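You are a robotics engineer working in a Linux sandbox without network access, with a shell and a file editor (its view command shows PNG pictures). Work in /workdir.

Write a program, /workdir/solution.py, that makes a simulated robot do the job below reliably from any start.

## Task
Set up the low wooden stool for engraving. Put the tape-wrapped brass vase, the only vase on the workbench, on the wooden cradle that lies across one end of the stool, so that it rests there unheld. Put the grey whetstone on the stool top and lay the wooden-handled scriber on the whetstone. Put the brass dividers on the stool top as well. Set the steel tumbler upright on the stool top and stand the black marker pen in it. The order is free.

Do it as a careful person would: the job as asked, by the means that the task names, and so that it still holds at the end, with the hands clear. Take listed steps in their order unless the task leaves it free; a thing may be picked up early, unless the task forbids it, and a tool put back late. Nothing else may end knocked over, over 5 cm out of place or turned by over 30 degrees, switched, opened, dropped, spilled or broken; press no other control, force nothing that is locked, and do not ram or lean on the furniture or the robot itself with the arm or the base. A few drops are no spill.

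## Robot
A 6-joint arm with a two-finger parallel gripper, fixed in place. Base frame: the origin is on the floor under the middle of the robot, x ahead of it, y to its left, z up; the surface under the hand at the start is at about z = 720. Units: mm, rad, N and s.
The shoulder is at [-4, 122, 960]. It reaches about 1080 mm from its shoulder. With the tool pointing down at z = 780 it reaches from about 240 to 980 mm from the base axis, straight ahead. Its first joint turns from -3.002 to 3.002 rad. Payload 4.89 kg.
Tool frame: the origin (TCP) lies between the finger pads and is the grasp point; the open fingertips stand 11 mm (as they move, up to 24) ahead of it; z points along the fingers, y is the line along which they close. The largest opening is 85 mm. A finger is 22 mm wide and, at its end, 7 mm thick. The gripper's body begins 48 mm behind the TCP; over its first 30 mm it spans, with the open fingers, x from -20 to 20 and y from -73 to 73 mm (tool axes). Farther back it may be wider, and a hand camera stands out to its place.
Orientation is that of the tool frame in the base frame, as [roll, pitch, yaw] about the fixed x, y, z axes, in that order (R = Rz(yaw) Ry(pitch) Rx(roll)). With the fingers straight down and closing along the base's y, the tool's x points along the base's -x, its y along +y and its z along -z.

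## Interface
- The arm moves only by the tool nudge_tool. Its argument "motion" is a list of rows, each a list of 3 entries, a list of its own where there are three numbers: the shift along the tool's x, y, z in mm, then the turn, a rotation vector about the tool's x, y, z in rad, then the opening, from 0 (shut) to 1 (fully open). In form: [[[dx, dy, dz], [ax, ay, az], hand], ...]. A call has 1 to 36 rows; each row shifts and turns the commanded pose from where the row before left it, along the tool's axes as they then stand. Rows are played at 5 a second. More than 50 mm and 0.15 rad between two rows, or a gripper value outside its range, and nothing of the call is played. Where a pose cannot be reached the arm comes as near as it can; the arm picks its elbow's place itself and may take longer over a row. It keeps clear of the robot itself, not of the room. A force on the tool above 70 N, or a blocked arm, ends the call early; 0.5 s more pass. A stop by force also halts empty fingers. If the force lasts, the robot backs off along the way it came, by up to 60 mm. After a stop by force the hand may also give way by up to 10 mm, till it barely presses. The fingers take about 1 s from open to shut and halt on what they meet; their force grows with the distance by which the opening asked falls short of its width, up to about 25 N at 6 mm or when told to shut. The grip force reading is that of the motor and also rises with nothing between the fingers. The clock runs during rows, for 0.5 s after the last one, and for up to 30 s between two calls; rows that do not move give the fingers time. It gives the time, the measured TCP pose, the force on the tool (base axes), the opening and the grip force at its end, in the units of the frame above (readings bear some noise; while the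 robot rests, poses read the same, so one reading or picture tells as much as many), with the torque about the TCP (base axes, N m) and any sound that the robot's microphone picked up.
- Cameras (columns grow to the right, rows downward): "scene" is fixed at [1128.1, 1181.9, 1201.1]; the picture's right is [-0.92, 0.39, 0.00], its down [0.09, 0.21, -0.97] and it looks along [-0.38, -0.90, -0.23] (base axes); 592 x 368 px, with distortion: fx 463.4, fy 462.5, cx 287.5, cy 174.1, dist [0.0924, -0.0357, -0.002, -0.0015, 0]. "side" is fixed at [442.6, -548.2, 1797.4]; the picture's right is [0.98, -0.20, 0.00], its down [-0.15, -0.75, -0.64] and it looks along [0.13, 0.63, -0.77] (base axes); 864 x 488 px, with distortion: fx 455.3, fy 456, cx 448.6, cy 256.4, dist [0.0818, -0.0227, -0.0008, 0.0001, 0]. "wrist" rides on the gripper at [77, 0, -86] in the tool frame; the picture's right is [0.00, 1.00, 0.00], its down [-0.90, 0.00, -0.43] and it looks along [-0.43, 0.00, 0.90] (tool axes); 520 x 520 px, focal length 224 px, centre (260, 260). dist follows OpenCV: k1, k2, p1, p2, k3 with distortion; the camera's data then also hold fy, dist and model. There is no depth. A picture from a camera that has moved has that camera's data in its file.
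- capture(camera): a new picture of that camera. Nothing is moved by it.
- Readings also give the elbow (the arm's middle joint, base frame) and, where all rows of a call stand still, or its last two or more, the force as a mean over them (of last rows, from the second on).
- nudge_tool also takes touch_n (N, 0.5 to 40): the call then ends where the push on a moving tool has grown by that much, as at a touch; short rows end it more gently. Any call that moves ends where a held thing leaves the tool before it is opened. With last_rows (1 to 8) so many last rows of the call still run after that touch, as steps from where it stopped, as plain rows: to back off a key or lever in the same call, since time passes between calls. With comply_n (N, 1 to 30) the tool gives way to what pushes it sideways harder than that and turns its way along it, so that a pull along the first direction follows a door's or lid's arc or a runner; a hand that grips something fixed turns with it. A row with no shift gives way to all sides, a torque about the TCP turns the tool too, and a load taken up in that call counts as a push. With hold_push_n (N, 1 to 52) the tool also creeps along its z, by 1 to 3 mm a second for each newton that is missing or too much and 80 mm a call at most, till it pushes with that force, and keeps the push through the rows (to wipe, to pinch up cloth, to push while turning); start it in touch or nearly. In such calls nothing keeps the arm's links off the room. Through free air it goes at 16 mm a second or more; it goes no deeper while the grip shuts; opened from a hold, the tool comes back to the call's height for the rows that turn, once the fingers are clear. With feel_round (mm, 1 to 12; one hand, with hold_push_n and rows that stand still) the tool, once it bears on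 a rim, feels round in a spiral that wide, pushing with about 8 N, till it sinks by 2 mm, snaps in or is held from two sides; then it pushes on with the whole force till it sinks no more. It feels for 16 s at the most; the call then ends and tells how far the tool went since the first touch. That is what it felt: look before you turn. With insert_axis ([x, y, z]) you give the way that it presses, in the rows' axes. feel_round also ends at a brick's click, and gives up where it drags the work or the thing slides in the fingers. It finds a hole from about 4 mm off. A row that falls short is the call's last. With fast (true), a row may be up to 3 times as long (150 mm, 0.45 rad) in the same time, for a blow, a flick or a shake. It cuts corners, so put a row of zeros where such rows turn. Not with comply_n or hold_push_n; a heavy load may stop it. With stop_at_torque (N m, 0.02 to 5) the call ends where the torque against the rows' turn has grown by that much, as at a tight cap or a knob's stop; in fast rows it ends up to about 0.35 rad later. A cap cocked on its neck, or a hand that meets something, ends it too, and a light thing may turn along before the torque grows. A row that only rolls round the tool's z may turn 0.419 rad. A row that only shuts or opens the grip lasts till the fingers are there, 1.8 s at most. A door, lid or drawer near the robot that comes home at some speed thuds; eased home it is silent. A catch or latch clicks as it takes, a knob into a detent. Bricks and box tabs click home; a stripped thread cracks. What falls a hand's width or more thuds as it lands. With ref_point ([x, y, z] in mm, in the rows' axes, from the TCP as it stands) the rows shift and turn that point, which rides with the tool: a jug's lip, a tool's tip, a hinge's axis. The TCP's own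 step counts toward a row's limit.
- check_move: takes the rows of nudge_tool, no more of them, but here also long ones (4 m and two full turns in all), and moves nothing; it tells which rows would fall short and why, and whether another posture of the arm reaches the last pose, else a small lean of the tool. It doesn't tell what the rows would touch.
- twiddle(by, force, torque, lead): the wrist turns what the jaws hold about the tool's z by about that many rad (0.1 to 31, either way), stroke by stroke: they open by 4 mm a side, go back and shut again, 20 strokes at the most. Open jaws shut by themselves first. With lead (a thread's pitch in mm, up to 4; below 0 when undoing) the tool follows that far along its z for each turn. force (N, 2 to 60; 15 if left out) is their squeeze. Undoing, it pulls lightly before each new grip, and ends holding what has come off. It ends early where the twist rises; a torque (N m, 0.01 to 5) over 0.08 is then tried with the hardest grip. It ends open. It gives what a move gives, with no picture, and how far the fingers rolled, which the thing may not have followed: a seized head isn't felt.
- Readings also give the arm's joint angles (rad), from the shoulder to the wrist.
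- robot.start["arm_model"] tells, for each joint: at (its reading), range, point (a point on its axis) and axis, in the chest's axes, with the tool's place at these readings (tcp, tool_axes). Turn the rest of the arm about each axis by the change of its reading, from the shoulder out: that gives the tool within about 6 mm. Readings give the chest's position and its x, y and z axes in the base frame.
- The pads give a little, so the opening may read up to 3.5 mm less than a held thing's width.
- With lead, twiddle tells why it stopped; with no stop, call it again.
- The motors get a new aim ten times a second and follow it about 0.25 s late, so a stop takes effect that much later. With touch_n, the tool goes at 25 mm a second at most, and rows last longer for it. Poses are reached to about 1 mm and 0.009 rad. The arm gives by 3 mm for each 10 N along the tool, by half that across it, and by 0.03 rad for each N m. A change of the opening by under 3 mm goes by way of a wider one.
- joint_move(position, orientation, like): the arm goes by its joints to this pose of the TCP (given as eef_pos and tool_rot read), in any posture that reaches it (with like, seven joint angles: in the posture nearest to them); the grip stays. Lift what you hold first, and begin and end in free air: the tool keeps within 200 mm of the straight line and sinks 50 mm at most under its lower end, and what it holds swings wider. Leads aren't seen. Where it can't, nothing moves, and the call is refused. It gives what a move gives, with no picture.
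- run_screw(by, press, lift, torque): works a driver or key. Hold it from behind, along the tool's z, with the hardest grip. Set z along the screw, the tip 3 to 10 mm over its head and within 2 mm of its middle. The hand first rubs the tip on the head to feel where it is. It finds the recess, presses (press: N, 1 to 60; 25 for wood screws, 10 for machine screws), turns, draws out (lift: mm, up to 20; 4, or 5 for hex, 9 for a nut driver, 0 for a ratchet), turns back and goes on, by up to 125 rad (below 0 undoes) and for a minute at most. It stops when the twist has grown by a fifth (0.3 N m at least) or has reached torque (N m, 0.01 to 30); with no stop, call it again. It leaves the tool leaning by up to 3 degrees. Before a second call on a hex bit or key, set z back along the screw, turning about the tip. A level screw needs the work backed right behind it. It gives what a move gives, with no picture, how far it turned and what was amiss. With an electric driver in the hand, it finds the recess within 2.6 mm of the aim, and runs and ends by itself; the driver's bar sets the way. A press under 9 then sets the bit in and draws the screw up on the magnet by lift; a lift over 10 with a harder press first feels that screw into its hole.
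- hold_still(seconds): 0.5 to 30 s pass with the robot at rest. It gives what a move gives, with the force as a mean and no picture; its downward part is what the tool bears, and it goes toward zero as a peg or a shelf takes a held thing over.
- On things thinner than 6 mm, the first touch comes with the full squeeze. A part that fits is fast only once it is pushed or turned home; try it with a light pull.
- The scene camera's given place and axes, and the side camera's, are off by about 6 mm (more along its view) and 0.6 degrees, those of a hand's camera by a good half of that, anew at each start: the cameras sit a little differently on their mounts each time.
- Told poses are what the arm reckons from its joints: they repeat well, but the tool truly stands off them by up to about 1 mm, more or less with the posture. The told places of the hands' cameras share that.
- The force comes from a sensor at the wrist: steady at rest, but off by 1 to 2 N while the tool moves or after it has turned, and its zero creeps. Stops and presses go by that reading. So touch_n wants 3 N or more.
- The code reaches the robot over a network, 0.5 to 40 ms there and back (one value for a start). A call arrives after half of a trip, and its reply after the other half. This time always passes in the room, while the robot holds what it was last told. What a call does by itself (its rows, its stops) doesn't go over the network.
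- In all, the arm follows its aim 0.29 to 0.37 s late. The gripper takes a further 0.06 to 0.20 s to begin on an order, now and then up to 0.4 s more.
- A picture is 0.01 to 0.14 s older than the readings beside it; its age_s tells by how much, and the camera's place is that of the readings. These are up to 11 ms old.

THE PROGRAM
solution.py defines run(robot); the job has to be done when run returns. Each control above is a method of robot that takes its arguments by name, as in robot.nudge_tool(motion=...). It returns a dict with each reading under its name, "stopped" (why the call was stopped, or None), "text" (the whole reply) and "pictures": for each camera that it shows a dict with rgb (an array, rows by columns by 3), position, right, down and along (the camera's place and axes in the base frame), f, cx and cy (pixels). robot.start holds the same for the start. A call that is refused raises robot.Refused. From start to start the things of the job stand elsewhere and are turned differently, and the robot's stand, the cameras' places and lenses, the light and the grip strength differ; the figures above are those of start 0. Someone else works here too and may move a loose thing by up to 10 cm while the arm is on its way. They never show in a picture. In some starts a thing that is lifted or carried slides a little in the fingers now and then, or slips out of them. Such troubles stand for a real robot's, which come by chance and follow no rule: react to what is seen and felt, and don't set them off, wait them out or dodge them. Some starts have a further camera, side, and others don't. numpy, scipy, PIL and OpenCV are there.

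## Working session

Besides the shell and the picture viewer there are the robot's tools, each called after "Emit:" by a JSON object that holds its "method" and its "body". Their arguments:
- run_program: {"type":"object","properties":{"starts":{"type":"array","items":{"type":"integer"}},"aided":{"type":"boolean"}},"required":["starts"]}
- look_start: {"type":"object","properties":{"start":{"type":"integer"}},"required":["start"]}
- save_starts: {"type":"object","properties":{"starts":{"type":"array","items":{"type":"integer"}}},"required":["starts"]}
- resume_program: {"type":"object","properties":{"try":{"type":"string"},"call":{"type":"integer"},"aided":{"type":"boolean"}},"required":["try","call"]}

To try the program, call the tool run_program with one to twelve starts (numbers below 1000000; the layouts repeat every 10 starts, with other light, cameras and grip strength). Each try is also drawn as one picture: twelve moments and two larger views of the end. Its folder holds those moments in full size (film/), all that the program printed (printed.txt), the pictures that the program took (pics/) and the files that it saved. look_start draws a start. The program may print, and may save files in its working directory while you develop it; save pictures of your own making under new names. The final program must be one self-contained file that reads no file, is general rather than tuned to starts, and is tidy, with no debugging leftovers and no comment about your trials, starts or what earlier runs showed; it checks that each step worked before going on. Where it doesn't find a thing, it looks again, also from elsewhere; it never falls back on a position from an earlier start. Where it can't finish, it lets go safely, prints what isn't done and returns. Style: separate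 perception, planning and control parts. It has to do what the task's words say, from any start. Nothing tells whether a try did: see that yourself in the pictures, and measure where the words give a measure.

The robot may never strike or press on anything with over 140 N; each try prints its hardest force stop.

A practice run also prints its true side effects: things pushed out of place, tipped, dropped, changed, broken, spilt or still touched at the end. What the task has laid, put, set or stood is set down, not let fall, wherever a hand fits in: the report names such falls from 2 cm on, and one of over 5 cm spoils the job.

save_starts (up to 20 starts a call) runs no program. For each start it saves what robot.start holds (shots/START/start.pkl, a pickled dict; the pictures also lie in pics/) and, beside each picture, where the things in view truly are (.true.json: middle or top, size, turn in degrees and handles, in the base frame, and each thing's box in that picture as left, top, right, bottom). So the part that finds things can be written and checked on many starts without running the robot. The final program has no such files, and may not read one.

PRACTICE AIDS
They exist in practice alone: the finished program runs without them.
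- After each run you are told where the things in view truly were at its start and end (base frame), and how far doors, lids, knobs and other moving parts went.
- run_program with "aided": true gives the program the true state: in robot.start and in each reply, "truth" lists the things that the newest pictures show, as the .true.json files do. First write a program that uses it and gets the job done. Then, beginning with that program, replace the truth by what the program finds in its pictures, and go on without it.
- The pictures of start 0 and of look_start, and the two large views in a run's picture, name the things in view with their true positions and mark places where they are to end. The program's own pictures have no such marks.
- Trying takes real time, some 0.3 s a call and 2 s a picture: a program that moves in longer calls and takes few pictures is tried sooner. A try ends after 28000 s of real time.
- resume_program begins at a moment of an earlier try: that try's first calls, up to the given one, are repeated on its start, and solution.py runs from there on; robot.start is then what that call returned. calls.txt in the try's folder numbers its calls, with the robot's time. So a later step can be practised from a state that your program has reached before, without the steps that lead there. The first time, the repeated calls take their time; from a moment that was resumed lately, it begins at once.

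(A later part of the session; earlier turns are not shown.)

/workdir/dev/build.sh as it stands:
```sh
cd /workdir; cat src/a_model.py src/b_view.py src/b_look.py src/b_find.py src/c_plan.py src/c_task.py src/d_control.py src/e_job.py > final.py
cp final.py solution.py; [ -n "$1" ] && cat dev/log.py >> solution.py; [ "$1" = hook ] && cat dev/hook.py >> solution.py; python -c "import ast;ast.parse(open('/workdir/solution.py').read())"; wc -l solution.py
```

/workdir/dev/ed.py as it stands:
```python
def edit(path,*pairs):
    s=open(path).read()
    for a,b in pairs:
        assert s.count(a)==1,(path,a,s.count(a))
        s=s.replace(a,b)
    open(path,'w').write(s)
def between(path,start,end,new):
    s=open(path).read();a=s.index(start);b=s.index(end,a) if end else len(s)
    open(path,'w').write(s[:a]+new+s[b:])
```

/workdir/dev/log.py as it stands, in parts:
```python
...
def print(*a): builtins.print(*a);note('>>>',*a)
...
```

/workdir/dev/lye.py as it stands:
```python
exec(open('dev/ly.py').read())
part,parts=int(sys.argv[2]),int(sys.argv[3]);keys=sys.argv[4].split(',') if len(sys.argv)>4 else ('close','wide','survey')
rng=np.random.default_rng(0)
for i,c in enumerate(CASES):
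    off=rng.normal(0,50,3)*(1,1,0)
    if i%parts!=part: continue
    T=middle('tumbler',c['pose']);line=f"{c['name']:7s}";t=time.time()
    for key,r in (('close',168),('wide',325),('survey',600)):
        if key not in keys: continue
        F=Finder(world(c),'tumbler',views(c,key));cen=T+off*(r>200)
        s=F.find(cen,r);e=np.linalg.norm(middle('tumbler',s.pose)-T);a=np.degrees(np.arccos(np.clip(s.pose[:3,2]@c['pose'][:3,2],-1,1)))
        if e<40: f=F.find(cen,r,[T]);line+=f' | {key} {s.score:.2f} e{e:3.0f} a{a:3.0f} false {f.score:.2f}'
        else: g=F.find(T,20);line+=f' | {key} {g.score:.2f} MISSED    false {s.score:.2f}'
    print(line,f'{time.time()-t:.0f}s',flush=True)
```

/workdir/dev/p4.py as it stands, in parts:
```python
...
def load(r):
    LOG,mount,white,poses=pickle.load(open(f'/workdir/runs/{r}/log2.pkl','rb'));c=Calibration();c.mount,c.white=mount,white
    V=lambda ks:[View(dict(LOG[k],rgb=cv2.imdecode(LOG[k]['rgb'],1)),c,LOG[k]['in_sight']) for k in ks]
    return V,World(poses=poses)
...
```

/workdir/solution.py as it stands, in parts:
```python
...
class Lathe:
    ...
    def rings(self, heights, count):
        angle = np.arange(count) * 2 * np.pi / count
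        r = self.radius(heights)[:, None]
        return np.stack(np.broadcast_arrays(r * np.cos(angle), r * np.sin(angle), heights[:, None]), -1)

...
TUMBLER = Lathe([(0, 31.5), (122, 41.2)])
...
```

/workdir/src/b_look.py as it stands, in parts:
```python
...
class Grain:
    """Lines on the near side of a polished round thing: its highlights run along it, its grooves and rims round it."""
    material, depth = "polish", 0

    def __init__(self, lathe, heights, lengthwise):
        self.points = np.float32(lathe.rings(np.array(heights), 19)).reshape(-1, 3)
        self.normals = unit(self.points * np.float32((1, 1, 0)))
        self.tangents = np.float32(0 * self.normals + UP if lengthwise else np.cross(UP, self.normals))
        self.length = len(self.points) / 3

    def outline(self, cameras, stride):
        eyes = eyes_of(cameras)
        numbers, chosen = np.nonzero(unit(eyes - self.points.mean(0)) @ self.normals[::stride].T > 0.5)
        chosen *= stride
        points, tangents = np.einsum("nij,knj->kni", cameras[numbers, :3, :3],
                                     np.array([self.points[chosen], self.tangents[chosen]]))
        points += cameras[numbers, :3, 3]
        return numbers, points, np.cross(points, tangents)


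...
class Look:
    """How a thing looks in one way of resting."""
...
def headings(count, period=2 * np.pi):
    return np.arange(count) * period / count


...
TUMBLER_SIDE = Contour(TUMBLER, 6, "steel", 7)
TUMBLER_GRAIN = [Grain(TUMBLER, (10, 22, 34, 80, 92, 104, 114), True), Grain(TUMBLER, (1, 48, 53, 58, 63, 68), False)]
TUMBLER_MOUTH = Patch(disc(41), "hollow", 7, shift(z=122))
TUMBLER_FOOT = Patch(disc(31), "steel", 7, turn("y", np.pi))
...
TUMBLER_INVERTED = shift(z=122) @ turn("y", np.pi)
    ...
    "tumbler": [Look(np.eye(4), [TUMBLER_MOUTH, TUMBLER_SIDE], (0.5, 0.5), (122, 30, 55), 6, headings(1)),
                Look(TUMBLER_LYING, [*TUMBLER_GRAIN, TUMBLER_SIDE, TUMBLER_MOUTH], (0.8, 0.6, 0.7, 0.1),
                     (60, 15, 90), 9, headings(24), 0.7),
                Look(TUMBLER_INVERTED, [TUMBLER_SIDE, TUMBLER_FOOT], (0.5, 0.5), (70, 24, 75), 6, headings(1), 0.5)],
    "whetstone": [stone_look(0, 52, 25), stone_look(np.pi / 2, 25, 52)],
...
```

```bash
cd /workdir; cat > /tmp/lr.py <<'EOF'
import pickle,numpy as np
from scipy.optimize import minimize
np.set_printoptions(precision=2,suppress=True,linewidth=200)
D=pickle.load(open('/tmp/w0.pkl','rb'))+pickle.load(open('/tmp/w1.pkl','rb'))
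T={(n,k):s for n,k,y,s,v in D if y}
D=[d for d in D if d[2] or abs(d[3]-T[d[0],d[1]])>0.005]
X=np.array([d[4] for d in D]);y=np.array([d[2] for d in D])
# cols: streak, across(all), side, mouth, foot, grooves, lip, low streak, high streak
for cols in ([0,1,2,3],[0,2,3,4],[0,2,3,4,5],[0,2,3,4,5,6],[2,3,4,5,6,7,8]):
    Z=X[:,cols]
    f=lambda w:np.log1p(np.exp(-(2*y-1)*25*(Z@w-0.28))).sum()+1.0*(w**2).sum()
    w=minimize(f,np.ones(len(cols))*.5).x;s=Z@w
    print(cols,w,'loss %.1f'%f(w),'true low',np.sort(s[y==1])[:5],'false high',np.sort(s[y==0])[-5:])
EOF
python /tmp/lr.py
```

```text
[0, 1, 2, 3] [1.26 0.45 0.44 1.06] loss 22.1 true low [0.19 0.25 0.28 0.28 0.29] false high [0.25 0.25 0.25 0.26 0.26]
[0, 2, 3, 4] [1.22 0.38 0.95 0.45] loss 18.9 true low [0.2  0.27 0.29 0.29 0.3 ] false high [0.25 0.25 0.26 0.26 0.3 ]
[0, 2, 3, 4, 5] [1.2  0.38 0.96 0.44 0.08] loss 18.9 true low [0.2  0.27 0.29 0.3  0.3 ] false high [0.25 0.25 0.26 0.26 0.29]
[0, 2, 3, 4, 5, 6] [1.4  0.28 0.43 0.37 0.02 0.65] loss 13.2 true low [0.23 0.26 0.27 0.28 0.31] false high [0.22 0.23 0.24 0.25 0.28]
[2, 3, 4, 5, 6, 7, 8] [ 0.23  0.38  0.36 -0.    0.68  0.62  0.9 ] loss 12.1 true low [0.24 0.24 0.27 0.29 0.31] false high [0.22 0.24 0.25 0.27 0.28]
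```

```bash
cd /workdir; cat > dev/e71.py <<'EOF'
from ed import edit
edit('src/b_look.py',
("(0.8, 0.6, 0.7, 0.1)","(1.05, 0.8, 0.45, 0.25)"),
("Grain(TUMBLER, (1, 48, 53, 58, 63, 68), False)]","Grain(TUMBLER, (1, 121), False)]"),
("its highlights run along it, its grooves and rims round it.","its highlights run along it, and its rims round it."),
("self.points = np.float32(lathe.rings(np.array(heights), 19)).reshape(-1, 3)","self.points = np.float32(lathe.rings(np.array(heights), 19 if lengthwise else 37)).reshape(-1, 3)"),
)
EOF
PYTHONPATH=dev python dev/e71.py; bash dev/build.sh; export OMP_NUM_THREADS=1 OPENBLAS_NUM_THREADS=1
(python dev/lye.py solution.py 0 2 close,wide,survey > /tmp/l0.txt 2>&1 & python dev/lye.py solution.py 1 2 close,wide,survey > /tmp/l1.txt 2>&1; wait); cat /tmp/l0.txt /tmp/l1.txt | sort
```

```text
1818 solution.py
Still running in the background as job /tmp/bash_jobs.1000/c44757473b48 (pid 9800).
```

```bash
cat /tmp/bash_jobs.1000/c44757473b48/stdout
```

```text
1818 solution.py
100_28  | close 0.51 e  2 a  2 false 0.22 | wide 0.64 e  1 a  2 false 0.21 | survey 0.63 e  1 a  2 false 0.15 51s
100_43  | close 0.50 e  2 a  3 false 0.30 | wide 0.26 e  6 a  5 false 0.18 | survey 0.30 e 35 a 17 false 0.26 27s
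101_13  | close 0.47 e  1 a  0 false 0.15 | wide 0.47 e  1 a  1 false 0.14 | survey 0.43 e  2 a  0 false 0.21 41s
101_28  | close 0.43 e  0 a  0 false 0.21 | wide 0.45 e  1 a  0 false 0.21 | survey 0.39 e  2 a  2 false 0.23 36s
101_43  | close 0.67 e  2 a  1 false 0.16 | wide 0.46 e  2 a  1 false 0.26 | survey 0.64 e  2 a  0 false 0.17 30s
101_58  | close 0.51 e  3 a  0 false 0.18 | wide 0.56 e  3 a  1 false 0.20 | survey 0.45 e  2 a  1 false 0.20 37s
102_13  | close 0.47 e  0 a  1 false 0.17 | wide 0.55 e  0 a  0 false 0.24 | survey 0.36 e  3 a  0 false 0.26 54s
102_28  | close 0.38 e  2 a  1 false 0.19 | wide 0.47 e  2 a  1 false 0.27 | survey 0.40 e  3 a  0 false 0.24 49s
102_43  | close 0.35 e  2 a  8 false 0.18 | wide 0.43 e  1 a  2 false 0.19 | survey 0.42 e  2 a  1 false 0.23 53s
103_13  | close 0.57 e  0 a  0 false 0.16 | wide 0.48 e  6 a  4 false 0.16 | survey 0.49 e  3 a  1 false 0.26 40s
103_28  | close 0.65 e  2 a  1 false 0.20 | wide 0.71 e  3 a  2 false 0.17 | survey 0.55 e  2 a  2 false 0.21 49s
103_43  | close 0.46 e  2 a  2 false 0.17 | wide 0.38 e  1 a  2 false 0.21 | survey 0.43 e  1 a  2 false 0.17 44s
103_58  | close 0.40 e  2 a  4 false 0.13 | wide 0.42 e  2 a  6 false 0.18 | survey 0.42 e  2 a  6 false 0.19 46s
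106_13  | close 0.60 e  3 a  1 false 0.18 | wide 0.50 e  3 a  1 false 0.22 | survey 0.45 e  2 a  0 false 0.18 44s
106_28  | close 0.43 e  2 a  1 false 0.16 | wide 0.46 e  3 a  2 false 0.23 | survey 0.45 e  3 a  1 false 0.20 51s
106_58  | close 0.57 e  1 a  1 false 0.19 | wide 0.58 e  1 a  1 false 0.19 | survey 0.55 e  1 a  0 false 0.26 44s
107_13  | close 0.68 e  1 a  0 false 0.25 | wide 0.63 e  3 a  1 false 0.21 | survey 0.55 e  1 a  1 false 0.20 57s
107_28  | close 0.58 e  3 a  1 false 0.27 | wide 0.60 e  5 a  2 false 0.20 | survey 0.35 e  5 a  2 false 0.22 49s
108_13  | close 0.45 e  4 a  4 false 0.14 | wide 0.39 e  4 a  6 false 0.17 | survey 0.47 e  3 a  4 false 0.19 45s
108_28  | close 0.40 e  4 a  2 false 0.15 | wide 0.50 e  3 a  3 false 0.18 | survey 0.41 e  4 a  2 false 0.21 46s
109_13  | close 0.47 e  1 a  3 false 0.21 | wide 0.60 e  3 a  2 false 0.26 | survey 0.47 e  1 a  1 false 0.20 59s
109_28  | close 0.48 e  1 a  2 false 0.21 | wide 0.48 e  1 a  3 false 0.19 | survey 0.60 e  0 a  2 false 0.23 56s
109_43  | close 0.56 e  2 a  2 false 0.21 | wide 0.57 e  3 a  0 false 0.25 | survey 0.51 e  3 a  0 false 0.21 58s
76a     | close 0.39 e  2 a  2 false 0.20 | wide 0.45 e  2 a  1 false 0.26 | survey 0.34 e  3 a  5 false 0.25 51s
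76b     | close 0.45 e  2 a  2 false 0.21 | wide 0.44 e  2 a  2 false 0.18 | survey 0.32 e  4 a  2 false 0.23 58s
```

```bash
cd /workdir; cat dev/p6.py; cat dev/mem.py; ls runs | tr '\n' ' ' | cut -c1-3000
```

```text
# re-run logged tumbler finds / tracks with a given build
import pickle,sys,re,glob,time
exec(open(sys.argv[1]).read())
np.set_printoptions(precision=0,suppress=True)
name=sys.argv[2];key={'tumbler':'tumbler','vase':'brass vase'}[name]
for r in sys.argv[3:]:
    LOG,mount,white,poses=pickle.load(open(f'/workdir/runs/{r}/log2.pkl','rb'));c=Calibration();c.mount,c.white=mount,white
    V=lambda ks:[View(dict(LOG[k],rgb=cv2.imdecode(LOG[k]['rgb'],1)),c,LOG[k]['in_sight']) for k in ks]
    out=[]
    for m in re.finditer(r'(find|track) %s pic(\d+) n(\d+)'%name,open(f'/workdir/runs/{r}/out.txt').read()):
        k,n=int(m[2]),int(m[3])
        if n>2: continue
        t=[t for t in LOG[k]['truth'] if key in t['name']]
        if not t: continue
        T=np.array(t[0]['centre']);w=World(poses={a:poses[a] for a in('stool','cradle')})
        s=Finder(w,name,V(range(k-n+1,k+1))).find(T+(9,-7,0),120)
        out.append(f"{k}n{n}t{t[0]['tilt']}:{s.score:.2f}/{np.linalg.norm((middle(name,s.pose)-T)[:2]):.0f}" if s.pose is not None else f'{k}none')
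    print(r,' '.join(out),flush=True)
"""Replay a run's survey pictures through get_bearings; report time and peak memory per stage."""
import sys,time,json,glob,resource,tracemalloc
exec(open(sys.argv[1]).read())
from PIL import Image
def rss(): return resource.getrusage(resource.RUSAGE_SELF).ru_maxrss//1024
print('imports',rss())
shots=[]
for f in sorted(glob.glob(f'runs/{sys.argv[2]}/pics/*_wrist.png'))[1:12]:
    p=json.load(open(f[:-3]+'json'));p['rgb']=np.array(Image.open(f).convert('RGB'))
    T=camera_pose(p)@inverse(CAMERA_ON_TOOL)
    shots.append((p,[apply(T,x) for x in hand_outline(85.)]))
class A: hold=None
w=World();L=Lookout(A(),w)
t=time.process_time()
def mark(s):
    global t
    print(f'{s:12s} {time.process_time()-t:6.1f}s peak {rss()} MB now {cur()} MB');t=time.process_time()
views=L.views(shots);mark('views')
poses=w.poses
for name in LOOKS:
    region=(poses['stool'][:3,3],230) if name=='cradle' else (SHOULDER,L.SEARCH_RADIUS)
    s=Finder(w,name,views).find(*region)
    if s.score>0.8*CONVINCING[name]: L.note(name,s.pose)
    mark(name);print('     ',round(s.score,3),middle(name,s.pose).round(1))
b=other_brassware(w,views);mark('brass');print(len(b),[(x[1][:2,3].round(),x[0].high.round()) for x in b])
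002_start0 003_start0 004_start2 005_start0 006_start0 007_start4 008_start4 009_start4 010_start4 011_start0 011_start1 012_start1 012_start7 013_start7 014_start0 014_start1 014_start2 014_start7 015_start15 015_start3 015_start6 015_start8 016_start10 016_start12 016_start14 016_start9 017_start20 018_start20 018_start25 019_start21 019_start22 019_start23 019_start24 019_start26 019_start27 019_start28 019_start29 020_start1 020_start15 020_start31 020_start38 020_start7 020_start8 021_start30 021_start32 021_start33 021_start34 021_start36 021_start39 022_start32 023_start32 024_start32 024_start40 024_start41 024_start42 024_start43 024_start44 025_start32 026_start32 027_start32 028_start40 028_start44 029_start40 030_start42 030_start44 031_start45 031_start46 031_start47 031_start48 031_start49 031_start50 031_start51 031_start52 032_start60 032_start61 032_start62 032_start63 032_start64 032_start66 032_start67 032_start68 032_start69 033_start70 033_start71 033_start72 033_start73 033_start74 033_start76 033_start77 033_start78 033_start79 033_start85 033_start86 034_start100 034_start101 034_start102 034_start103 034_start104 034_start106 034_start107 034_start108 034_start109 035_start100 036_start102 
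```

```bash
cd /workdir; cat > dev/e72.py <<'EOF'
from ed import edit
edit('src/b_look.py',
("(1.05, 0.8, 0.45, 0.25)","(0.9, 0.7, 0.4, 0.2)"),
("Look(TUMBLER_INVERTED, [TUMBLER_SIDE, TUMBLER_FOOT], (0.5, 0.5), (70, 24, 75), 6, headings(1), 0.5)]",
 "Look(TUMBLER_INVERTED, [TUMBLER_SIDE, TUMBLER_FOOT, *TUMBLER_GRAIN], (0.4, 0.4, 0.5, 0.3),\n                     (70, 24, 75), 6, headings(1), 0.5)]"),
)
EOF
PYTHONPATH=dev python dev/e72.py; bash dev/build.sh; export OMP_NUM_THREADS=1 OPENBLAS_NUM_THREADS=1
R="024_start32 027_start32 031_start45 031_start46 031_start47 031_start48"
(timeout 550 python dev/p6.py solution.py tumbler $R > /tmp/l0.txt 2>&1 & timeout 550 python dev/p6.py dev/good_033.py tumbler $R > /tmp/l1.txt 2>&1; wait); cat /tmp/l0.txt; echo; cat /tmp/l1.txt
```

```text
1819 solution.py
024_start32 42n2t0:0.62/2 43n1t0:0.48/2 45n2t86:0.50/0 47n2t86:0.47/1 48n1t86:0.51/3 50n2t180:0.42/3 52n2t180:0.34/3 54n2t180:0.30/3 56n2t180:0.29/3 56n1t180:0.36/3 58n2t180:0.40/2 60n2t180:0.36/3
027_start32 22n2t180:0.35/2 23n1t180:0.37/2 25n2t86:0.48/1 26n1t86:0.53/2 27n1t86:0.65/2 28n1t86:0.53/2 29n1t86:0.61/2 31n2t86:0.50/1 32n1t86:0.55/2 34n2t86:0.52/1 36n2t86:0.58/1 37n1t86:0.52/1 40n2t0:0.47/2 44n1t0:0.40/2 46n2t0:0.43/1
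031_start45 37n2t0:0.60/1 38n1t0:0.56/1 41n2t0:0.44/2 45n1t0:0.37/2 47n2t0:0.42/2
031_start46 37n2t0:0.55/1 38n1t0:0.50/3 41n2t0:0.42/0 45n1t0:0.40/2 47n2t0:0.38/2
031_start47 37n2t0:0.62/1 38n1t0:0.62/3 41n2t0:0.42/2 45n1t0:0.38/1 47n2t0:0.41/2
031_start48 47n2t0:0.59/0 48n1t0:0.55/1 51n2t0:0.47/1 55n1t0:0.43/1 57n2t0:0.42/2

024_start32 42n2t0:0.62/2 43n1t0:0.48/2 45n2t86:0.37/2 47n2t86:0.39/1 48n1t86:0.42/1 50n2t180:0.47/2 52n2t180:0.38/2 54n2t180:0.38/3 56n2t180:0.36/3 56n1t180:0.45/3 58n2t180:0.47/3 60n2t180:0.42/3
027_start32 22n2t180:0.41/3 23n1t180:0.36/1 25n2t86:0.38/1 26n1t86:0.38/2 27n1t86:0.41/2 28n1t86:0.37/2 29n1t86:0.33/3 31n2t86:0.41/1 32n1t86:0.38/1 34n2t86:0.41/1 36n2t86:0.47/1 37n1t86:0.41/1 40n2t0:0.47/2 44n1t0:0.40/2 46n2t0:0.43/1
031_start45 37n2t0:0.60/1 38n1t0:0.56/1 41n2t0:0.44/2 45n1t0:0.37/2 47n2t0:0.42/2
031_start46 37n2t0:0.55/1 38n1t0:0.50/3 41n2t0:0.42/0 45n1t0:0.40/2 47n2t0:0.38/2
031_start47 37n2t0:0.62/1 38n1t0:0.62/3 41n2t0:0.42/2 45n1t0:0.38/1 47n2t0:0.41/2
031_start48 47n2t0:0.59/0 48n1t0:0.55/1 51n2t0:0.47/1 55n1t0:0.43/1 57n2t0:0.42/2
```

```bash
cd /workdir; cat > dev/e73.py <<'EOF'
from ed import edit
edit('src/b_look.py',
("Look(TUMBLER_INVERTED, [TUMBLER_SIDE, TUMBLER_FOOT, *TUMBLER_GRAIN], (0.4, 0.4, 0.5, 0.3),\n                     (70, 24, 75), 6, headings(1), 0.5)]",
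 "Look(TUMBLER_INVERTED, [TUMBLER_SIDE, TUMBLER_FOOT], (0.5, 0.5), (70, 24, 75), 6, headings(1), 0.5)]"),
)
EOF
PYTHONPATH=dev python dev/e73.py; bash dev/build.sh; export OMP_NUM_THREADS=1 OPENBLAS_NUM_THREADS=1
cp final.py /tmp/f0.py; sed -n 1,200p dev/fake.py; awk 'length>120' final.py
```

```text
1818 solution.py
"""Kinematic dry runs on random layouts, with perfect perception, slips and moved things."""
import sys,time,traceback,builtins
exec(open(sys.argv[1]).read())
np.set_printoptions(precision=0,suppress=True,linewidth=200)
VERB=len(sys.argv)>4
def rest(name,x,y,yaw,world,k=0,top=2000.):
    look=LOOKS[name][k];z=ground(world,name,np.array([[x,y,top]]))[0]
    return shift(x,y,z)@turn('z',yaw)@look.rest
def free(world,name,P,m):
    h=apply(P,SHAPES[name].hull());sp=np.c_[h,np.zeros(len(h))][None]
    lv=h[:,2].min()
    oth=world.solids([n for n in world.poses if n!=name and not(n=='stool' and lv>900)])+world.clutter+STAND[:1]
    if lv>900 and not (np.abs(apply(inverse(world.poses['stool']),middle(name,P)[None])[0,:2])<np.array(STOOL_HALF)-15).all(): return False
    return gap_to(oth,sp)[0]>m
def layout(rng):
    w=World();a=rng.choice([0,0,0,0,0,0,np.pi/4,-np.pi/4]);F=turn('z',a)@shift(rng.choice([776,826]),rng.choice([-154,-54,46,146,196,246]) if not a else -np.sign(a)*rng.choice([154,54,204]),975)
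    w.poses['stool']=F;w.poses['cradle']=F@shift(152,9,38)
    w.poses['scriber']=rest('scriber',*(F@shift(27,66))[:2,3],a+np.radians(-170),w)
    w.poses['pen']=rest('pen',*(F@shift(-407,277))[:2,3],a+np.pi,w)
    for p in((-90,-400),(-10,-450),(70,-470)): w.clutter.append((Box((-60,60),(-60,60),(0,110)),F@shift(*p,-255)))
    for n,xr,yr in(('vase',(-520,-360),(-370,90)),('whetstone',(-530,-370),(20,400)),('dividers',(-560,-370),(-200,200)),('tumbler',(-380,-40),(370,680))):
        for _ in range(999):
            x,y=(F@shift(rng.uniform(*xr),rng.uniform(*yr)))[:2,3];P=rest(n,x,y,rng.uniform(-3.14,3.14),w)
            if free(w,n,P,45 if n!='vase' else 60) and 310<np.hypot(x,y)<1030: w.poses[n]=P;break
        else: return layout(rng)
    return w
class Fake:
    class Refused(Exception): pass
    def __init__(s,seed):
        s.rng=np.random.default_rng(seed);s.w=layout(s.rng);s.q=np.array([0.483,-0.15,1.407,1.257,1.571,0.483]);s.T=arm_frames(s.q)[-1]
        s.width=85.;s.held=None;s.want=None;s.t=0;s.notes=[];s.start=s.state()
        s.slip=s.rng.choice(['tumbler','tumbler','tumbler','pen','dividers','scriber','whetstone','vase','none']);s.slip_at=s.rng.integers(6,45)
        s.mover=s.rng.choice(['tumbler','pen','dividers','scriber','whetstone','vase','none'])
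    def state(s,stopped=None):
        return {'eef_pos':s.T[:3,3].tolist(),'tool_rot':roll_pitch_yaw(s.T),'width':s.width,'joint angles':np.insert(s.q,2,0).tolist(),'stopped':stopped,'t':s.t}
    def capture(s,camera):
        C=s.T@CAMERA_ON_TOOL;return {'pictures':{'wrist':{'position':C[:3,3],'C':C}}}
    def joint_move(s,position,orientation,like):
        s.q=np.delete(like,2);s.T=arm_frames(s.q)[-1];s.t+=3;return s.state()
    def scatter(s,n,c,r,k):
        for i in range(999):
            d=s.rng.normal(0,r+i/5,2);P=rest(n,c[0]+d[0],c[1]+d[1],s.rng.uniform(-3.14,3.14),s.w,k,ground(s.w,n,c[None])[0]+50)
            if free(s.w,n,P,3): s.w.poses[n]=P;return P
    def nudge_tool(s,motion,touch_n=None):
        assert 1<=len(motion)<=36
        for d,r,h in motion:
            assert np.linalg.norm(d)<=50 and np.linalg.norm(r)<=0.15,(d,r)
            T=s.T@twist(np.r_[d,r]);s.t+=0.2;q,ok=solve_joints(T,s.q[4]<0)
            if not ok: s.notes.append('UNREACH')
            if touch_n and T[2,3]<s.T[2,3]-0.3:
                if s.held:
                    n=s.held.name;P=T@s.held.pose;pts=apply(P,SHAPES[n].hull());lo=pts[pts[:,2].argmin()]
                    g=ground(s.w,n,middle(n,P)[None])[0]+(TUMBLER_FLOOR-2 if n=='pen' and abs(P[2,0])>.7 else 0)
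                else:
                    pts=apply(T,finger_balls(s.width)[:,:3]);lo=pts[pts[:,2].argmin()]-4.5*UP;g=ground(s.w,'scriber',lo[None])[0] if s.want and s.want[1].grounded else 0
                if lo[2]<g-1: return s.state('touch')
            s.T,s.q=T,q
            if h==0 and not s.held and s.width>0 and s.want:
                n,g=s.want;s.want=None
                if distance(s.w.poses[n]@g.tool,T)<16: s.held=hold_of(n,s.w.poses.pop(n),T);s.width=g.width;s.rows=0
                else: s.width=0
            elif h>0:
                s.width=85*h
                if s.held:
                    n=s.held.name;P=T@s.held.pose;s.held=None
                    if n=='pen' and abs(P[2,0])>.7: s.pen_in=True
                    else:
                        if n in SAG: k=0 if P[2,2]>.7 else 2 if P[2,2]<-.7 else 1;look=LOOKS[n][k];P=max((P@turn('z',a) for a in SPINS),key=lambda Q:look.rest[2,:3]@Q[2,:3])
                        else: look=LOOKS[n][0]
                        S=P@inverse(look.rest)
                        s.w.poses[n]=rest(n,S[0,3],S[1,3],heading(S),s.w,[l is look for l in LOOKS[n]].index(True),P[2,3])
                        if abs(s.w.poses[n][2,3]-P[2,3])>16: s.notes.append(f'FALL {n}')
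            if s.held:
                s.rows+=1
                if s.slip==s.held.name and s.rows==s.slip_at:
                    n=s.slip;s.slip=None;c=middle(n,T@s.held.pose);s.held=None;s.width=0
                    k={'tumbler':s.rng.choice([0,2,1,1,1,2,2]),'vase':s.rng.choice([0,1]),'whetstone':s.rng.choice([0,1,1,1])}.get(n,0)
                    P=s.scatter(n,c,60 if n in('tumbler','pen') else 25,k);s.notes.append(f'slip {n} k{k} at {middle(n,P)} h{np.degrees(heading(P@inverse(LOOKS[n][k].rest))):.0f}');return s.state('left the tool')
        return s.state()
class Finder:
    def __init__(s,world,name,views): s.name,s.views=name,views
    def seen(s):
        if s.name not in R.w.poses: return 0
        m=middle(s.name,R.w.poses[s.name]);n=0
        for p,_ in s.views:
            l=apply(inverse(p['C']),m[None])[0];line=np.linspace(m+15*UP,p['C'][:3,3],30)
            n+=bool(l[2]>0 and abs(l[0])<1.1*l[2] and -1.1*l[2]<l[1]<.7*l[2] and (s.name=='stool' or gap_to(R.w.solids([k for k in ('stool','vase','tumbler') if k!=s.name and s.name!='cradle']),np.c_[line,np.zeros(30)][None])[0]>0))
        return n
    def find(s,c,r,out=()):
        if s.seen() and np.hypot(*(middle(s.name,R.w.poses[s.name])-c)[:2])<r: return Sighting(.6,R.w.poses[s.name].copy())
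        return Sighting()
    def track(s): return R.w.poses[s.name].copy() if s.seen() else None
Lookout.views=lambda s,shots:shots
other_brassware=lambda w,v:list(R.w.clutter)
_take=Job.take
def take(s,n,g): R.want=(n,g);return _take(s,n,g)
Job.take=take
_pg=plan_grasp
def plan_grasp(w,a,f,n,failed):
    r=_pg(w,a,f,n,failed)
    if r[0].cost>50 and not r[0].parking: R.notes.append(f'{n} grasp cost {r[0].cost:.0f}')
    if R.mover==n:
        R.mover=None;old=R.w.poses[n]
        for _ in range(99):
            d=R.rng.uniform(40,100)*unit(R.rng.normal(size=2));P=shift(*d)@old
            if free(R.w,n,P,15) and ground(R.w,n,P[None,:3,3])==ground(R.w,n,old[None,:3,3]): R.w.poses[n]=P;R.notes.append(f'moved {n} {middle(n,P)}');break
    return r
def print(*a): R.notes.append(' '.join(map(str,a)))
if __name__=='__main__':
  for seed in (range(int(sys.argv[2]),int(sys.argv[3])) if ',' not in sys.argv[2] else map(int,sys.argv[2].strip(',').split(','))):
    R=Fake(seed);t=time.time()
    if VERB: builtins.print({n:(middle(n,p),round(np.degrees(heading(p)))) for n,p in R.w.poses.items()})
    try: run(R)
    except Exception: R.notes.append(traceback.format_exc()[-600:])
    N=[n for n,_ in itertools.groupby(R.notes)]
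    builtins.print(seed,'OK ' if N[-1].startswith('The stool') else 'FAIL',f'{time.time()-t:.0f}s t{R.t:.0f}',' | '.join(N[:-1] if N[-1].startswith('The stool') else N),flush=True)
```

```bash
cd /workdir; cat src/c_plan.py
```

```text
# ======================================================================================
# Planning
# ======================================================================================

SHOULDER = np.array([60.0, 0.0, 960.0])
UPPER_ARM, FOREARM, WRIST_SIDE, WRIST_AHEAD, WRIST_TO_TCP = 425.0, 392.0, 134.0, 100.0, 242.0
JOINT_LOW = np.array([-2.8, -1.3, 0.3, -1.05, 0.2, -2.95])  # the swing's limits hold for its size
JOINT_HIGH = np.array([2.8, 1.8, 2.72, 4.6, 2.88, 2.95])
FLANGE = turn("x", -np.pi / 2) @ turn("z", np.pi)
FINGERS_DOWN = turn("y", np.pi)
FULL_OPENING = 85.0
OWN_MARGIN = 28.0  # the arm keeps this far from itself and its stand
STAND = [(Box((-130, 157), (-220, 128), (0, 797)), np.eye(4)),
         (Lathe([(797, 76), (900, 62), (1030, 62)]), shift(*SHOULDER[:2])),
         (Lathe([(797, 30), (2000, 30)]), shift(-95, -172))]


def arm_frames(joints):
    """Poses of shoulder, elbow, the two wrist joints and the tool, for joint angles (..., 6)."""
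    pan, lift, bend, pitch, swing, roll = np.moveaxis(joints, -1, 0)
    shoulder = shift(*SHOULDER) @ turn("z", pan) @ turn("y", lift)
    elbow = shoulder @ shift(z=UPPER_ARM) @ turn("y", bend)
    wrist = elbow @ shift(z=FOREARM) @ turn("y", -pitch)
    knuckle = wrist @ shift(WRIST_AHEAD, WRIST_SIDE) @ turn("x", -swing)
    return shoulder, elbow, wrist, knuckle, knuckle @ FLANGE @ turn("z", roll) @ shift(z=WRIST_TO_TCP)


def solve_joints(tools, flipped):
    """Joint angles for tool poses, elbow up, and whether each is in reach.

    The unflipped wrist suits a hand that points down; the flipped one holds a level hand low over the bench.
    """
    centre = tools[..., :3, 3] - WRIST_TO_TCP * tools[..., :3, 2] - SHOULDER
    span = np.maximum(np.hypot(centre[..., 0], centre[..., 1]), WRIST_SIDE)
    pan = wrap(np.arctan2(centre[..., 1], centre[..., 0]) - np.arcsin(WRIST_SIDE / span))
    local = turn("z", -pan) @ tools
    swing = np.arccos(np.clip(local[..., 1, 2], -1, 1))
    slope = np.arctan2(-local[..., 0, 2], -local[..., 2, 2]) + np.pi * flipped
    side = -1 if flipped else 1
    out = np.sqrt(span ** 2 - WRIST_SIDE ** 2) - WRIST_AHEAD * np.cos(slope)
    rise = centre[..., 2] + WRIST_AHEAD * np.sin(slope)
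    bend = np.arccos(np.clip((out ** 2 + rise ** 2 - UPPER_ARM ** 2 - FOREARM ** 2) / (2 * UPPER_ARM * FOREARM), -1, 1))
    lift = np.arctan2(out, rise) - np.arctan2(FOREARM * np.sin(bend), UPPER_ARM + FOREARM * np.cos(bend))
    pitch = wrap(lift + bend - slope - 1.8) + 1.8
    roll = heading(inverse(turn("y", slope) @ turn("x", -side * swing) @ FLANGE) @ local)
    joints = np.stack([pan, lift, bend, pitch, swing, roll], -1)
    reached = (span > WRIST_SIDE + 25) & ((joints > JOINT_LOW) & (joints < JOINT_HIGH)).all(-1)
    return joints * (1, 1, 1, 1, side, 1), reached


def balls(start, end, radius, count):
    """A link as a row of spheres (x, y, z, radius)."""
    return np.c_[np.linspace(start, end, count), np.full(count, radius)]


def fingertip_reach(opening):
    """How far the fingertips stand ahead of the TCP."""
    return np.sqrt(57.15 ** 2 - (opening / 2 - 6) ** 2) - 33.15


def finger_balls(opening):
    tip, side = fingertip_reach(opening), opening / 2
    parts = []
    for x, y in itertools.product((-1, 1), repeat=2):
        parts += [balls((7 * x, (side + 4) * y, tip - 4), (7 * x, (side + 7) * y, tip - 38), 4.5, 5),
                  balls((8 * x, (side + 23) * y, tip - 49), (8 * x, (57 + 0.1 * side) * y, tip - 96), 9, 4)]
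    return np.vstack(parts)


def hand_outline(opening):
    """Corners, in the tool frame, of the parts of the hand that its camera sees."""
    tip, side = fingertip_reach(opening), opening / 2
    palm = Box((-22, 22), (-75, 75), (-110, -60)).corners()
    finger = Box((-11, 11), (side, side + 9), (tip - 45, tip)).corners()
    links = np.r_[Box((-18, 18), (side + 1, side + 26), (tip - 60, tip - 40)).corners(),
                  Box((-18, 18), (15, 75), (-90, -64)).corners()]
    return [palm] + [part * (1, mirror, 1) for part in (finger, links) for mirror in (1, -1)]


UPPER_ARM_BALLS = np.vstack([balls((0, 138, 0), (0, 138, UPPER_ARM), 56, 8),
                             balls((0, 0, UPPER_ARM), (0, 70, UPPER_ARM), 60, 2)])
FOREARM_BALLS = balls((0, 7, 60), (0, 7, FOREARM), 44, 8)
WRIST_BALLS = np.vstack([balls((0, -20, 0), (0, 100, 0), 44, 4),
                         balls((-20, WRIST_SIDE, 0), (70, WRIST_SIDE, 0), 44, 3)])
WRIST_CAPS = balls((0, -21, 0), (-21, WRIST_SIDE, 0), 54, 2)  # these take in the rims of the housings' flat ends
HAND_CAP = np.array([(0, 0, -258, 52.0)])
HAND_BALLS = np.vstack([balls((0, 0, -262), (0, 0, -135), 43, 5), balls((0, -22, -68), (0, 22, -68), 20, 3),
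                        balls((0, -24, -95), (0, 24, -95), 22, 3), balls((26, 0, -114), (-26, 0, -114), 14, 2),
                        balls((55, 0, -116), (66, 0, -110), 8, 2), balls((83, -7, -101), (83, 7, -101), 18, 2),
                        *(balls((-47, y, -114), (-47, y, -95), 11, 2) for y in (-8, 8))])


def carried(frames, spheres):
    """Spheres placed by a stack of frames: (poses, spheres, 4)."""
    centres = apply(frames, spheres[:, :3])
    return np.concatenate([centres, np.broadcast_to(spheres[:, 3:], centres.shape[:-1] + (1,))], -1)


def gap_to(solids, spheres, floor=-np.inf):
    """Least distance, for each pose, from its spheres to the solids and to a level floor."""
    gap = (spheres[..., 2] - spheres[..., 3]).min(-1) - floor
    for shape, pose in solids:
        gap = np.minimum(gap, (shape.distance(apply(inverse(pose), spheres[..., :3])) - spheres[..., 3]).min(-1))
    return gap


def gap_between(first, second):
    apart = np.linalg.norm(first[:, :, None, :3] - second[:, None, :, :3], axis=-1)
    return (apart - first[:, :, None, 3] - second[:, None, :, 3]).min((1, 2))


@dataclass
class Hold:
    """A thing in the hand: its pose in the tool frame, and whether it has to stay upright."""
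    name: str
    pose: np.ndarray
    upright: bool = False
    seated: bool = False

    def settled(self, width):
        """The hold as the opening shows it: a vase that has sunk onto the fingers swings its foot towards the palm."""
        caged = self.name == "vase" and self.pose[2, 3] < -15
        if caged and width > 33.5 and not self.seated:
            return replace(self, pose=shift(z=-11) @ self.pose, seated=True)
        return self

    def sag(self, width):
        """How far the thing can have sunk: until it is as wide as the fingers now stand apart."""
        if self.name not in SAG:
            return 0.0
        depths = np.arange(SAG[self.name])
        fits = 2 * SHAPES[self.name].radius(inverse(self.pose)[2, 3] + depths) < width + 4.5
        return float(np.cumprod(fits).sum())


SAG = {"vase": 30.0, "tumbler": 50.0}  # how far a standing thing may sink in the fingers until it is seated


def hold_of(name, pose, tool):
    return Hold(name, inverse(tool) @ pose, upright=name in SAG and pose[2, 2] > 0.9)


@dataclass
class Space:
    """The room that the robot has, with a given wrist posture, opening and load."""
    world: World
    flipped: bool
    opening: float
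    hold: Hold = None
    touching: tuple = None  # what fingers and load may meet; if given, they may meet the bench too

    def __post_init__(self):
        self.fingers = finger_balls(self.opening)
        if self.hold:
            hull = SHAPES[self.hold.name].hull()
            if self.hold.name in SAG:
                hull = np.r_[hull, hull[hull[:, 2] == 0] - SAG[self.hold.name] * UP]
            self.fingers = np.vstack([self.fingers, np.c_[apply(self.hold.pose, hull), np.zeros(len(hull))]])

    def solids(self, without=()):
        return self.world.solids(set(SHAPES) - {*without, self.hold and self.hold.name}) + self.world.clutter

    def room(self, tools):
        """Clearance at each tool pose; far below zero where the pose is out of reach."""
        joints, reached = solve_joints(tools, self.flipped)
        room = np.full(len(tools), -1000.0)
        room[reached] = in_batches(self.room_at, joints[reached], 200)
        return room

    def room_at(self, joints):
        shoulder, elbow, wrist, _, tool = arm_frames(joints)
        upper, fore = carried(shoulder, UPPER_ARM_BALLS), carried(elbow, FOREARM_BALLS)
        caps = carried(wrist, WRIST_CAPS), carried(tool, HAND_CAP)
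        wrist, hand, fingers = carried(wrist, WRIST_BALLS), carried(tool, HAND_BALLS), carried(tool, self.fingers)
        outer = np.concatenate([wrist, hand, fingers], 1)
        own = np.min([gap_to(STAND, outer), gap_to(STAND[2:], upper), gap_between(outer, upper[:, :8]),
                      gap_between(outer[:, len(WRIST_BALLS) + 3:], fore) + 12], 0)
        body = gap_to(self.solids(), np.concatenate([upper, fore, wrist, hand, *caps], 1), self.world.bench)
        if self.touching is None:
            tips = gap_to(self.solids(), fingers, self.world.bench)
        else:
            tips = gap_to(self.solids(self.touching), fingers) + 4
        return np.min([4 * (own - OWN_MARGIN), body, tips], 0)


def straight(start, end, count=None):
    """Tool poses on the straight way from one pose to another."""
    rotations = Rotation.from_matrix([start[:3, :3], end[:3, :3]])
    count = count or 2 + int(max(distance(start, end) / 12, (rotations[0].inv() * rotations[1]).magnitude() / 0.04))
    poses = np.tile(np.eye(4), (count, 1, 1))
    poses[:, :3, :3] = Slerp([0, 1], rotations)(np.linspace(0, 1, count)).as_matrix()
    poses[:, :3, 3] = np.linspace(start[:3, 3], end[:3, 3], count)
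    return poses


def sweep(space, start, end):
    """Tool poses from start to end: all joints move evenly, or, with an upright load, the hand only yaws."""
    first, last = solve_joints(np.array([start, end]), space.flipped)[0]
    count = 3 + int(np.abs(last - first) @ (40, 35, 25, 20, 12, 12))
    poses = arm_frames(np.linspace(first, last, count))[-1]
    if space.hold and space.hold.upright:
        wrists = apply(poses, -WRIST_TO_TCP * UP[None])[:, 0]
        by_joints = np.unwrap(heading(poses @ inverse(start)))[-1]
        yaw = by_joints + wrap(heading(end @ inverse(start)) - by_joints)
        poses = turn("z", np.linspace(0, yaw, count)) @ straight(start, turn("z", -yaw) @ end, count)
        poses[:, :3, 3] = wrists + WRIST_TO_TCP * poses[:, :3, 2]
    return poses


def passable(space, poses, margin):
    """Whether a leg keeps the margin (or, near its ends, the room that they have) and no joint jumps."""
    joints, reached = solve_joints(poses, space.flipped)
    if not reached.all() or np.abs(np.diff(joints, axis=0)).max() > 0.35:
        return False
    first, last = space.room_at(joints[[0, -1]])
    way = np.r_[0, np.cumsum(np.linalg.norm(np.diff(poses[:, :3, 3], axis=0), axis=1))]
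    needed = np.minimum(margin, np.minimum(first + 0.1 * way, last + 0.1 * (way[-1] - way)) - 3)
    return all((space.room_at(joints[::stride]) >= needed[::stride]).all() for stride in (9, 1))


def sidestep(space, pose, length, margin):
    """A free pose that far back or aside, with a clear way to it and the most room above it; or None."""
    sides = [-unit(pose[:3, 2] * (1, 1, 0)), *turn("z", SPINS[::3])[:, :3, 0]]
    columns = np.array([[shift(*length * side + height * UP) @ pose for height in (0, 60, 120, 180)] for side in sides])
    room = np.minimum(space.room(columns.reshape(-1, 4, 4)), margin).reshape(len(sides), -1)
    for k in np.argsort(-room.sum(1), kind="stable"):
        if room[k, 0] > 5 and passable(space, straight(pose, columns[k, 0]), margin):
            return columns[k, 0]
    return None


def exits(space, pose, margin):
    """Ways from a pose into the open, as lists of poses: straight up or, from under something, aside and then up."""
    options = [[pose]]
    for aside in (0, 90, 180, 270):
        out = sidestep(space, pose, aside, margin) if aside else pose
        if out is None:
            break
        for height in (40, 90, 150, 210, 270, 330, 400, 480):
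            higher = shift(z=height) @ out
            if not passable(space, straight(out, higher), margin):
                break
            if space.room(higher[None])[0] >= margin:
                options.append([pose, out, higher])
        if options[-1][-1][2, 3] > min(pose[2, 3] + 140, space.world.bench + STOOL_HEIGHT):
            break
    return options


def route(space, start, goal, detours=100, margin=25.0):
    """Legs (stacks of tool poses) of a short clear way from start to goal, or None."""
    def length(pair):
        return sum(distance(way[0], way[-1]) for way in pair) + 3 * max(way[-1][2, 3] for way in pair)

    def legs(leaving, middle, arriving):
        before, after = ([straight(*ends) for ends in zip(way, way[1:])] for way in (leaving, arriving[::-1]))
        return [leg for leg in (*before, *middle, *after) if not np.allclose(leg[0], leg[-1], atol=1e-3)]

    for direct in (sweep(space, start, goal), straight(start, goal))[:1 + (distance(start, goal) < 150)]:
        if passable(space, direct, margin):
            return [direct]
    pairs = sorted(itertools.product(exits(space, start, margin), exits(space, goal, margin)), key=length)
    for leaving, arriving in pairs[1:]:
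        middle = sweep(space, leaving[-1], arriving[-1])
        if passable(space, middle, margin):
            return legs(leaving, [middle], arriving)
    chance = np.random.default_rng(0)
    for attempt in range(detours):
        leaving, arriving = pairs[chance.integers(len(pairs))]
        between = sweep(space, leaving[-1], arriving[-1])
        via = between[int(len(between) * chance.uniform(0.2, 0.8))].copy()
        via[:3, :3] = turn("z", chance.normal(0, 0.5))[:3, :3] @ via[:3, :3]
        via[:3, 3] += chance.normal((0, 0, 60), 50 + attempt)
        if space.room(via[None])[0] >= margin:
            middle = [sweep(space, leaving[-1], via), sweep(space, via, arriving[-1])]
            if all(passable(space, leg, margin) for leg in middle):
                return legs(leaving, middle, arriving)
    return None


@dataclass
class Crossing:
    """A move by the joints that swings the level hand through the wrist's straight position, into its other posture."""
    joints: np.ndarray


def crossings(flipped):
    """Joint angles (place, step, 6) along such swings, at places all round."""
    places = itertools.product(np.arange(-1.2, 1.3, 0.2), (-0.1, 0.15, 0.4), (1.0, 1.3, 1.6, 1.9))
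    pan, lift, bend = np.array(list(places)).T
    swings = np.linspace(0.4, -0.4, 7) * (-1 if flipped else 1)
    columns = pan[:, None], lift[:, None], bend[:, None], (lift + bend - np.pi / 2)[:, None], swings, 0.0
    return np.stack(np.broadcast_arrays(*columns), -1)


def journey(space, start, goal, flipped, detours=100):
    """A clear way from start, in the space's wrist posture, to goal in the given one; or None."""
    if flipped == space.flipped:
        return route(space, start, goal, detours)
    beyond = replace(space, flipped=flipped)
    swings = crossings(space.flipped)
    ends = arm_frames(swings[:, [0, -1]])[-1]
    first, last = solve_joints(start, space.flipped)[0], solve_joints(goal, flipped)[0]
    cost = travel(first, swings[:, 0]) + travel(swings[:, -1], last) + 0.02 * ends[:, 0, 2, 3]
    clear = (k for k in np.argsort(cost) if space.room_at(swings[k]).min() > 45)
    for k in itertools.islice(clear, 6):
        before = route(space, start, ends[k, 0], detours // 3)
        after = None if before is None else route(beyond, ends[k, 1], goal, detours // 3)
        if after is not None:
            return [*before, Crossing(swings[k, -1]), *after]
    return None


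def travel(joints, others):
    """A cost for the way that the joints have to go."""
    return np.abs(joints - others) @ (6, 4, 4, 3, 3, 3)


def first_journey(space, start, ends):
    """The first of these (tool pose, flipped) ends that can be got to, by its index, and the way there."""
    for detours, count in ((0, 10), (100, 4)):
        for index, end in enumerate(ends[:count]):
            way = journey(space, start, *end, detours)
            if way is not None:
                return index, way
    raise NoWay("no clear way for the arm")
```

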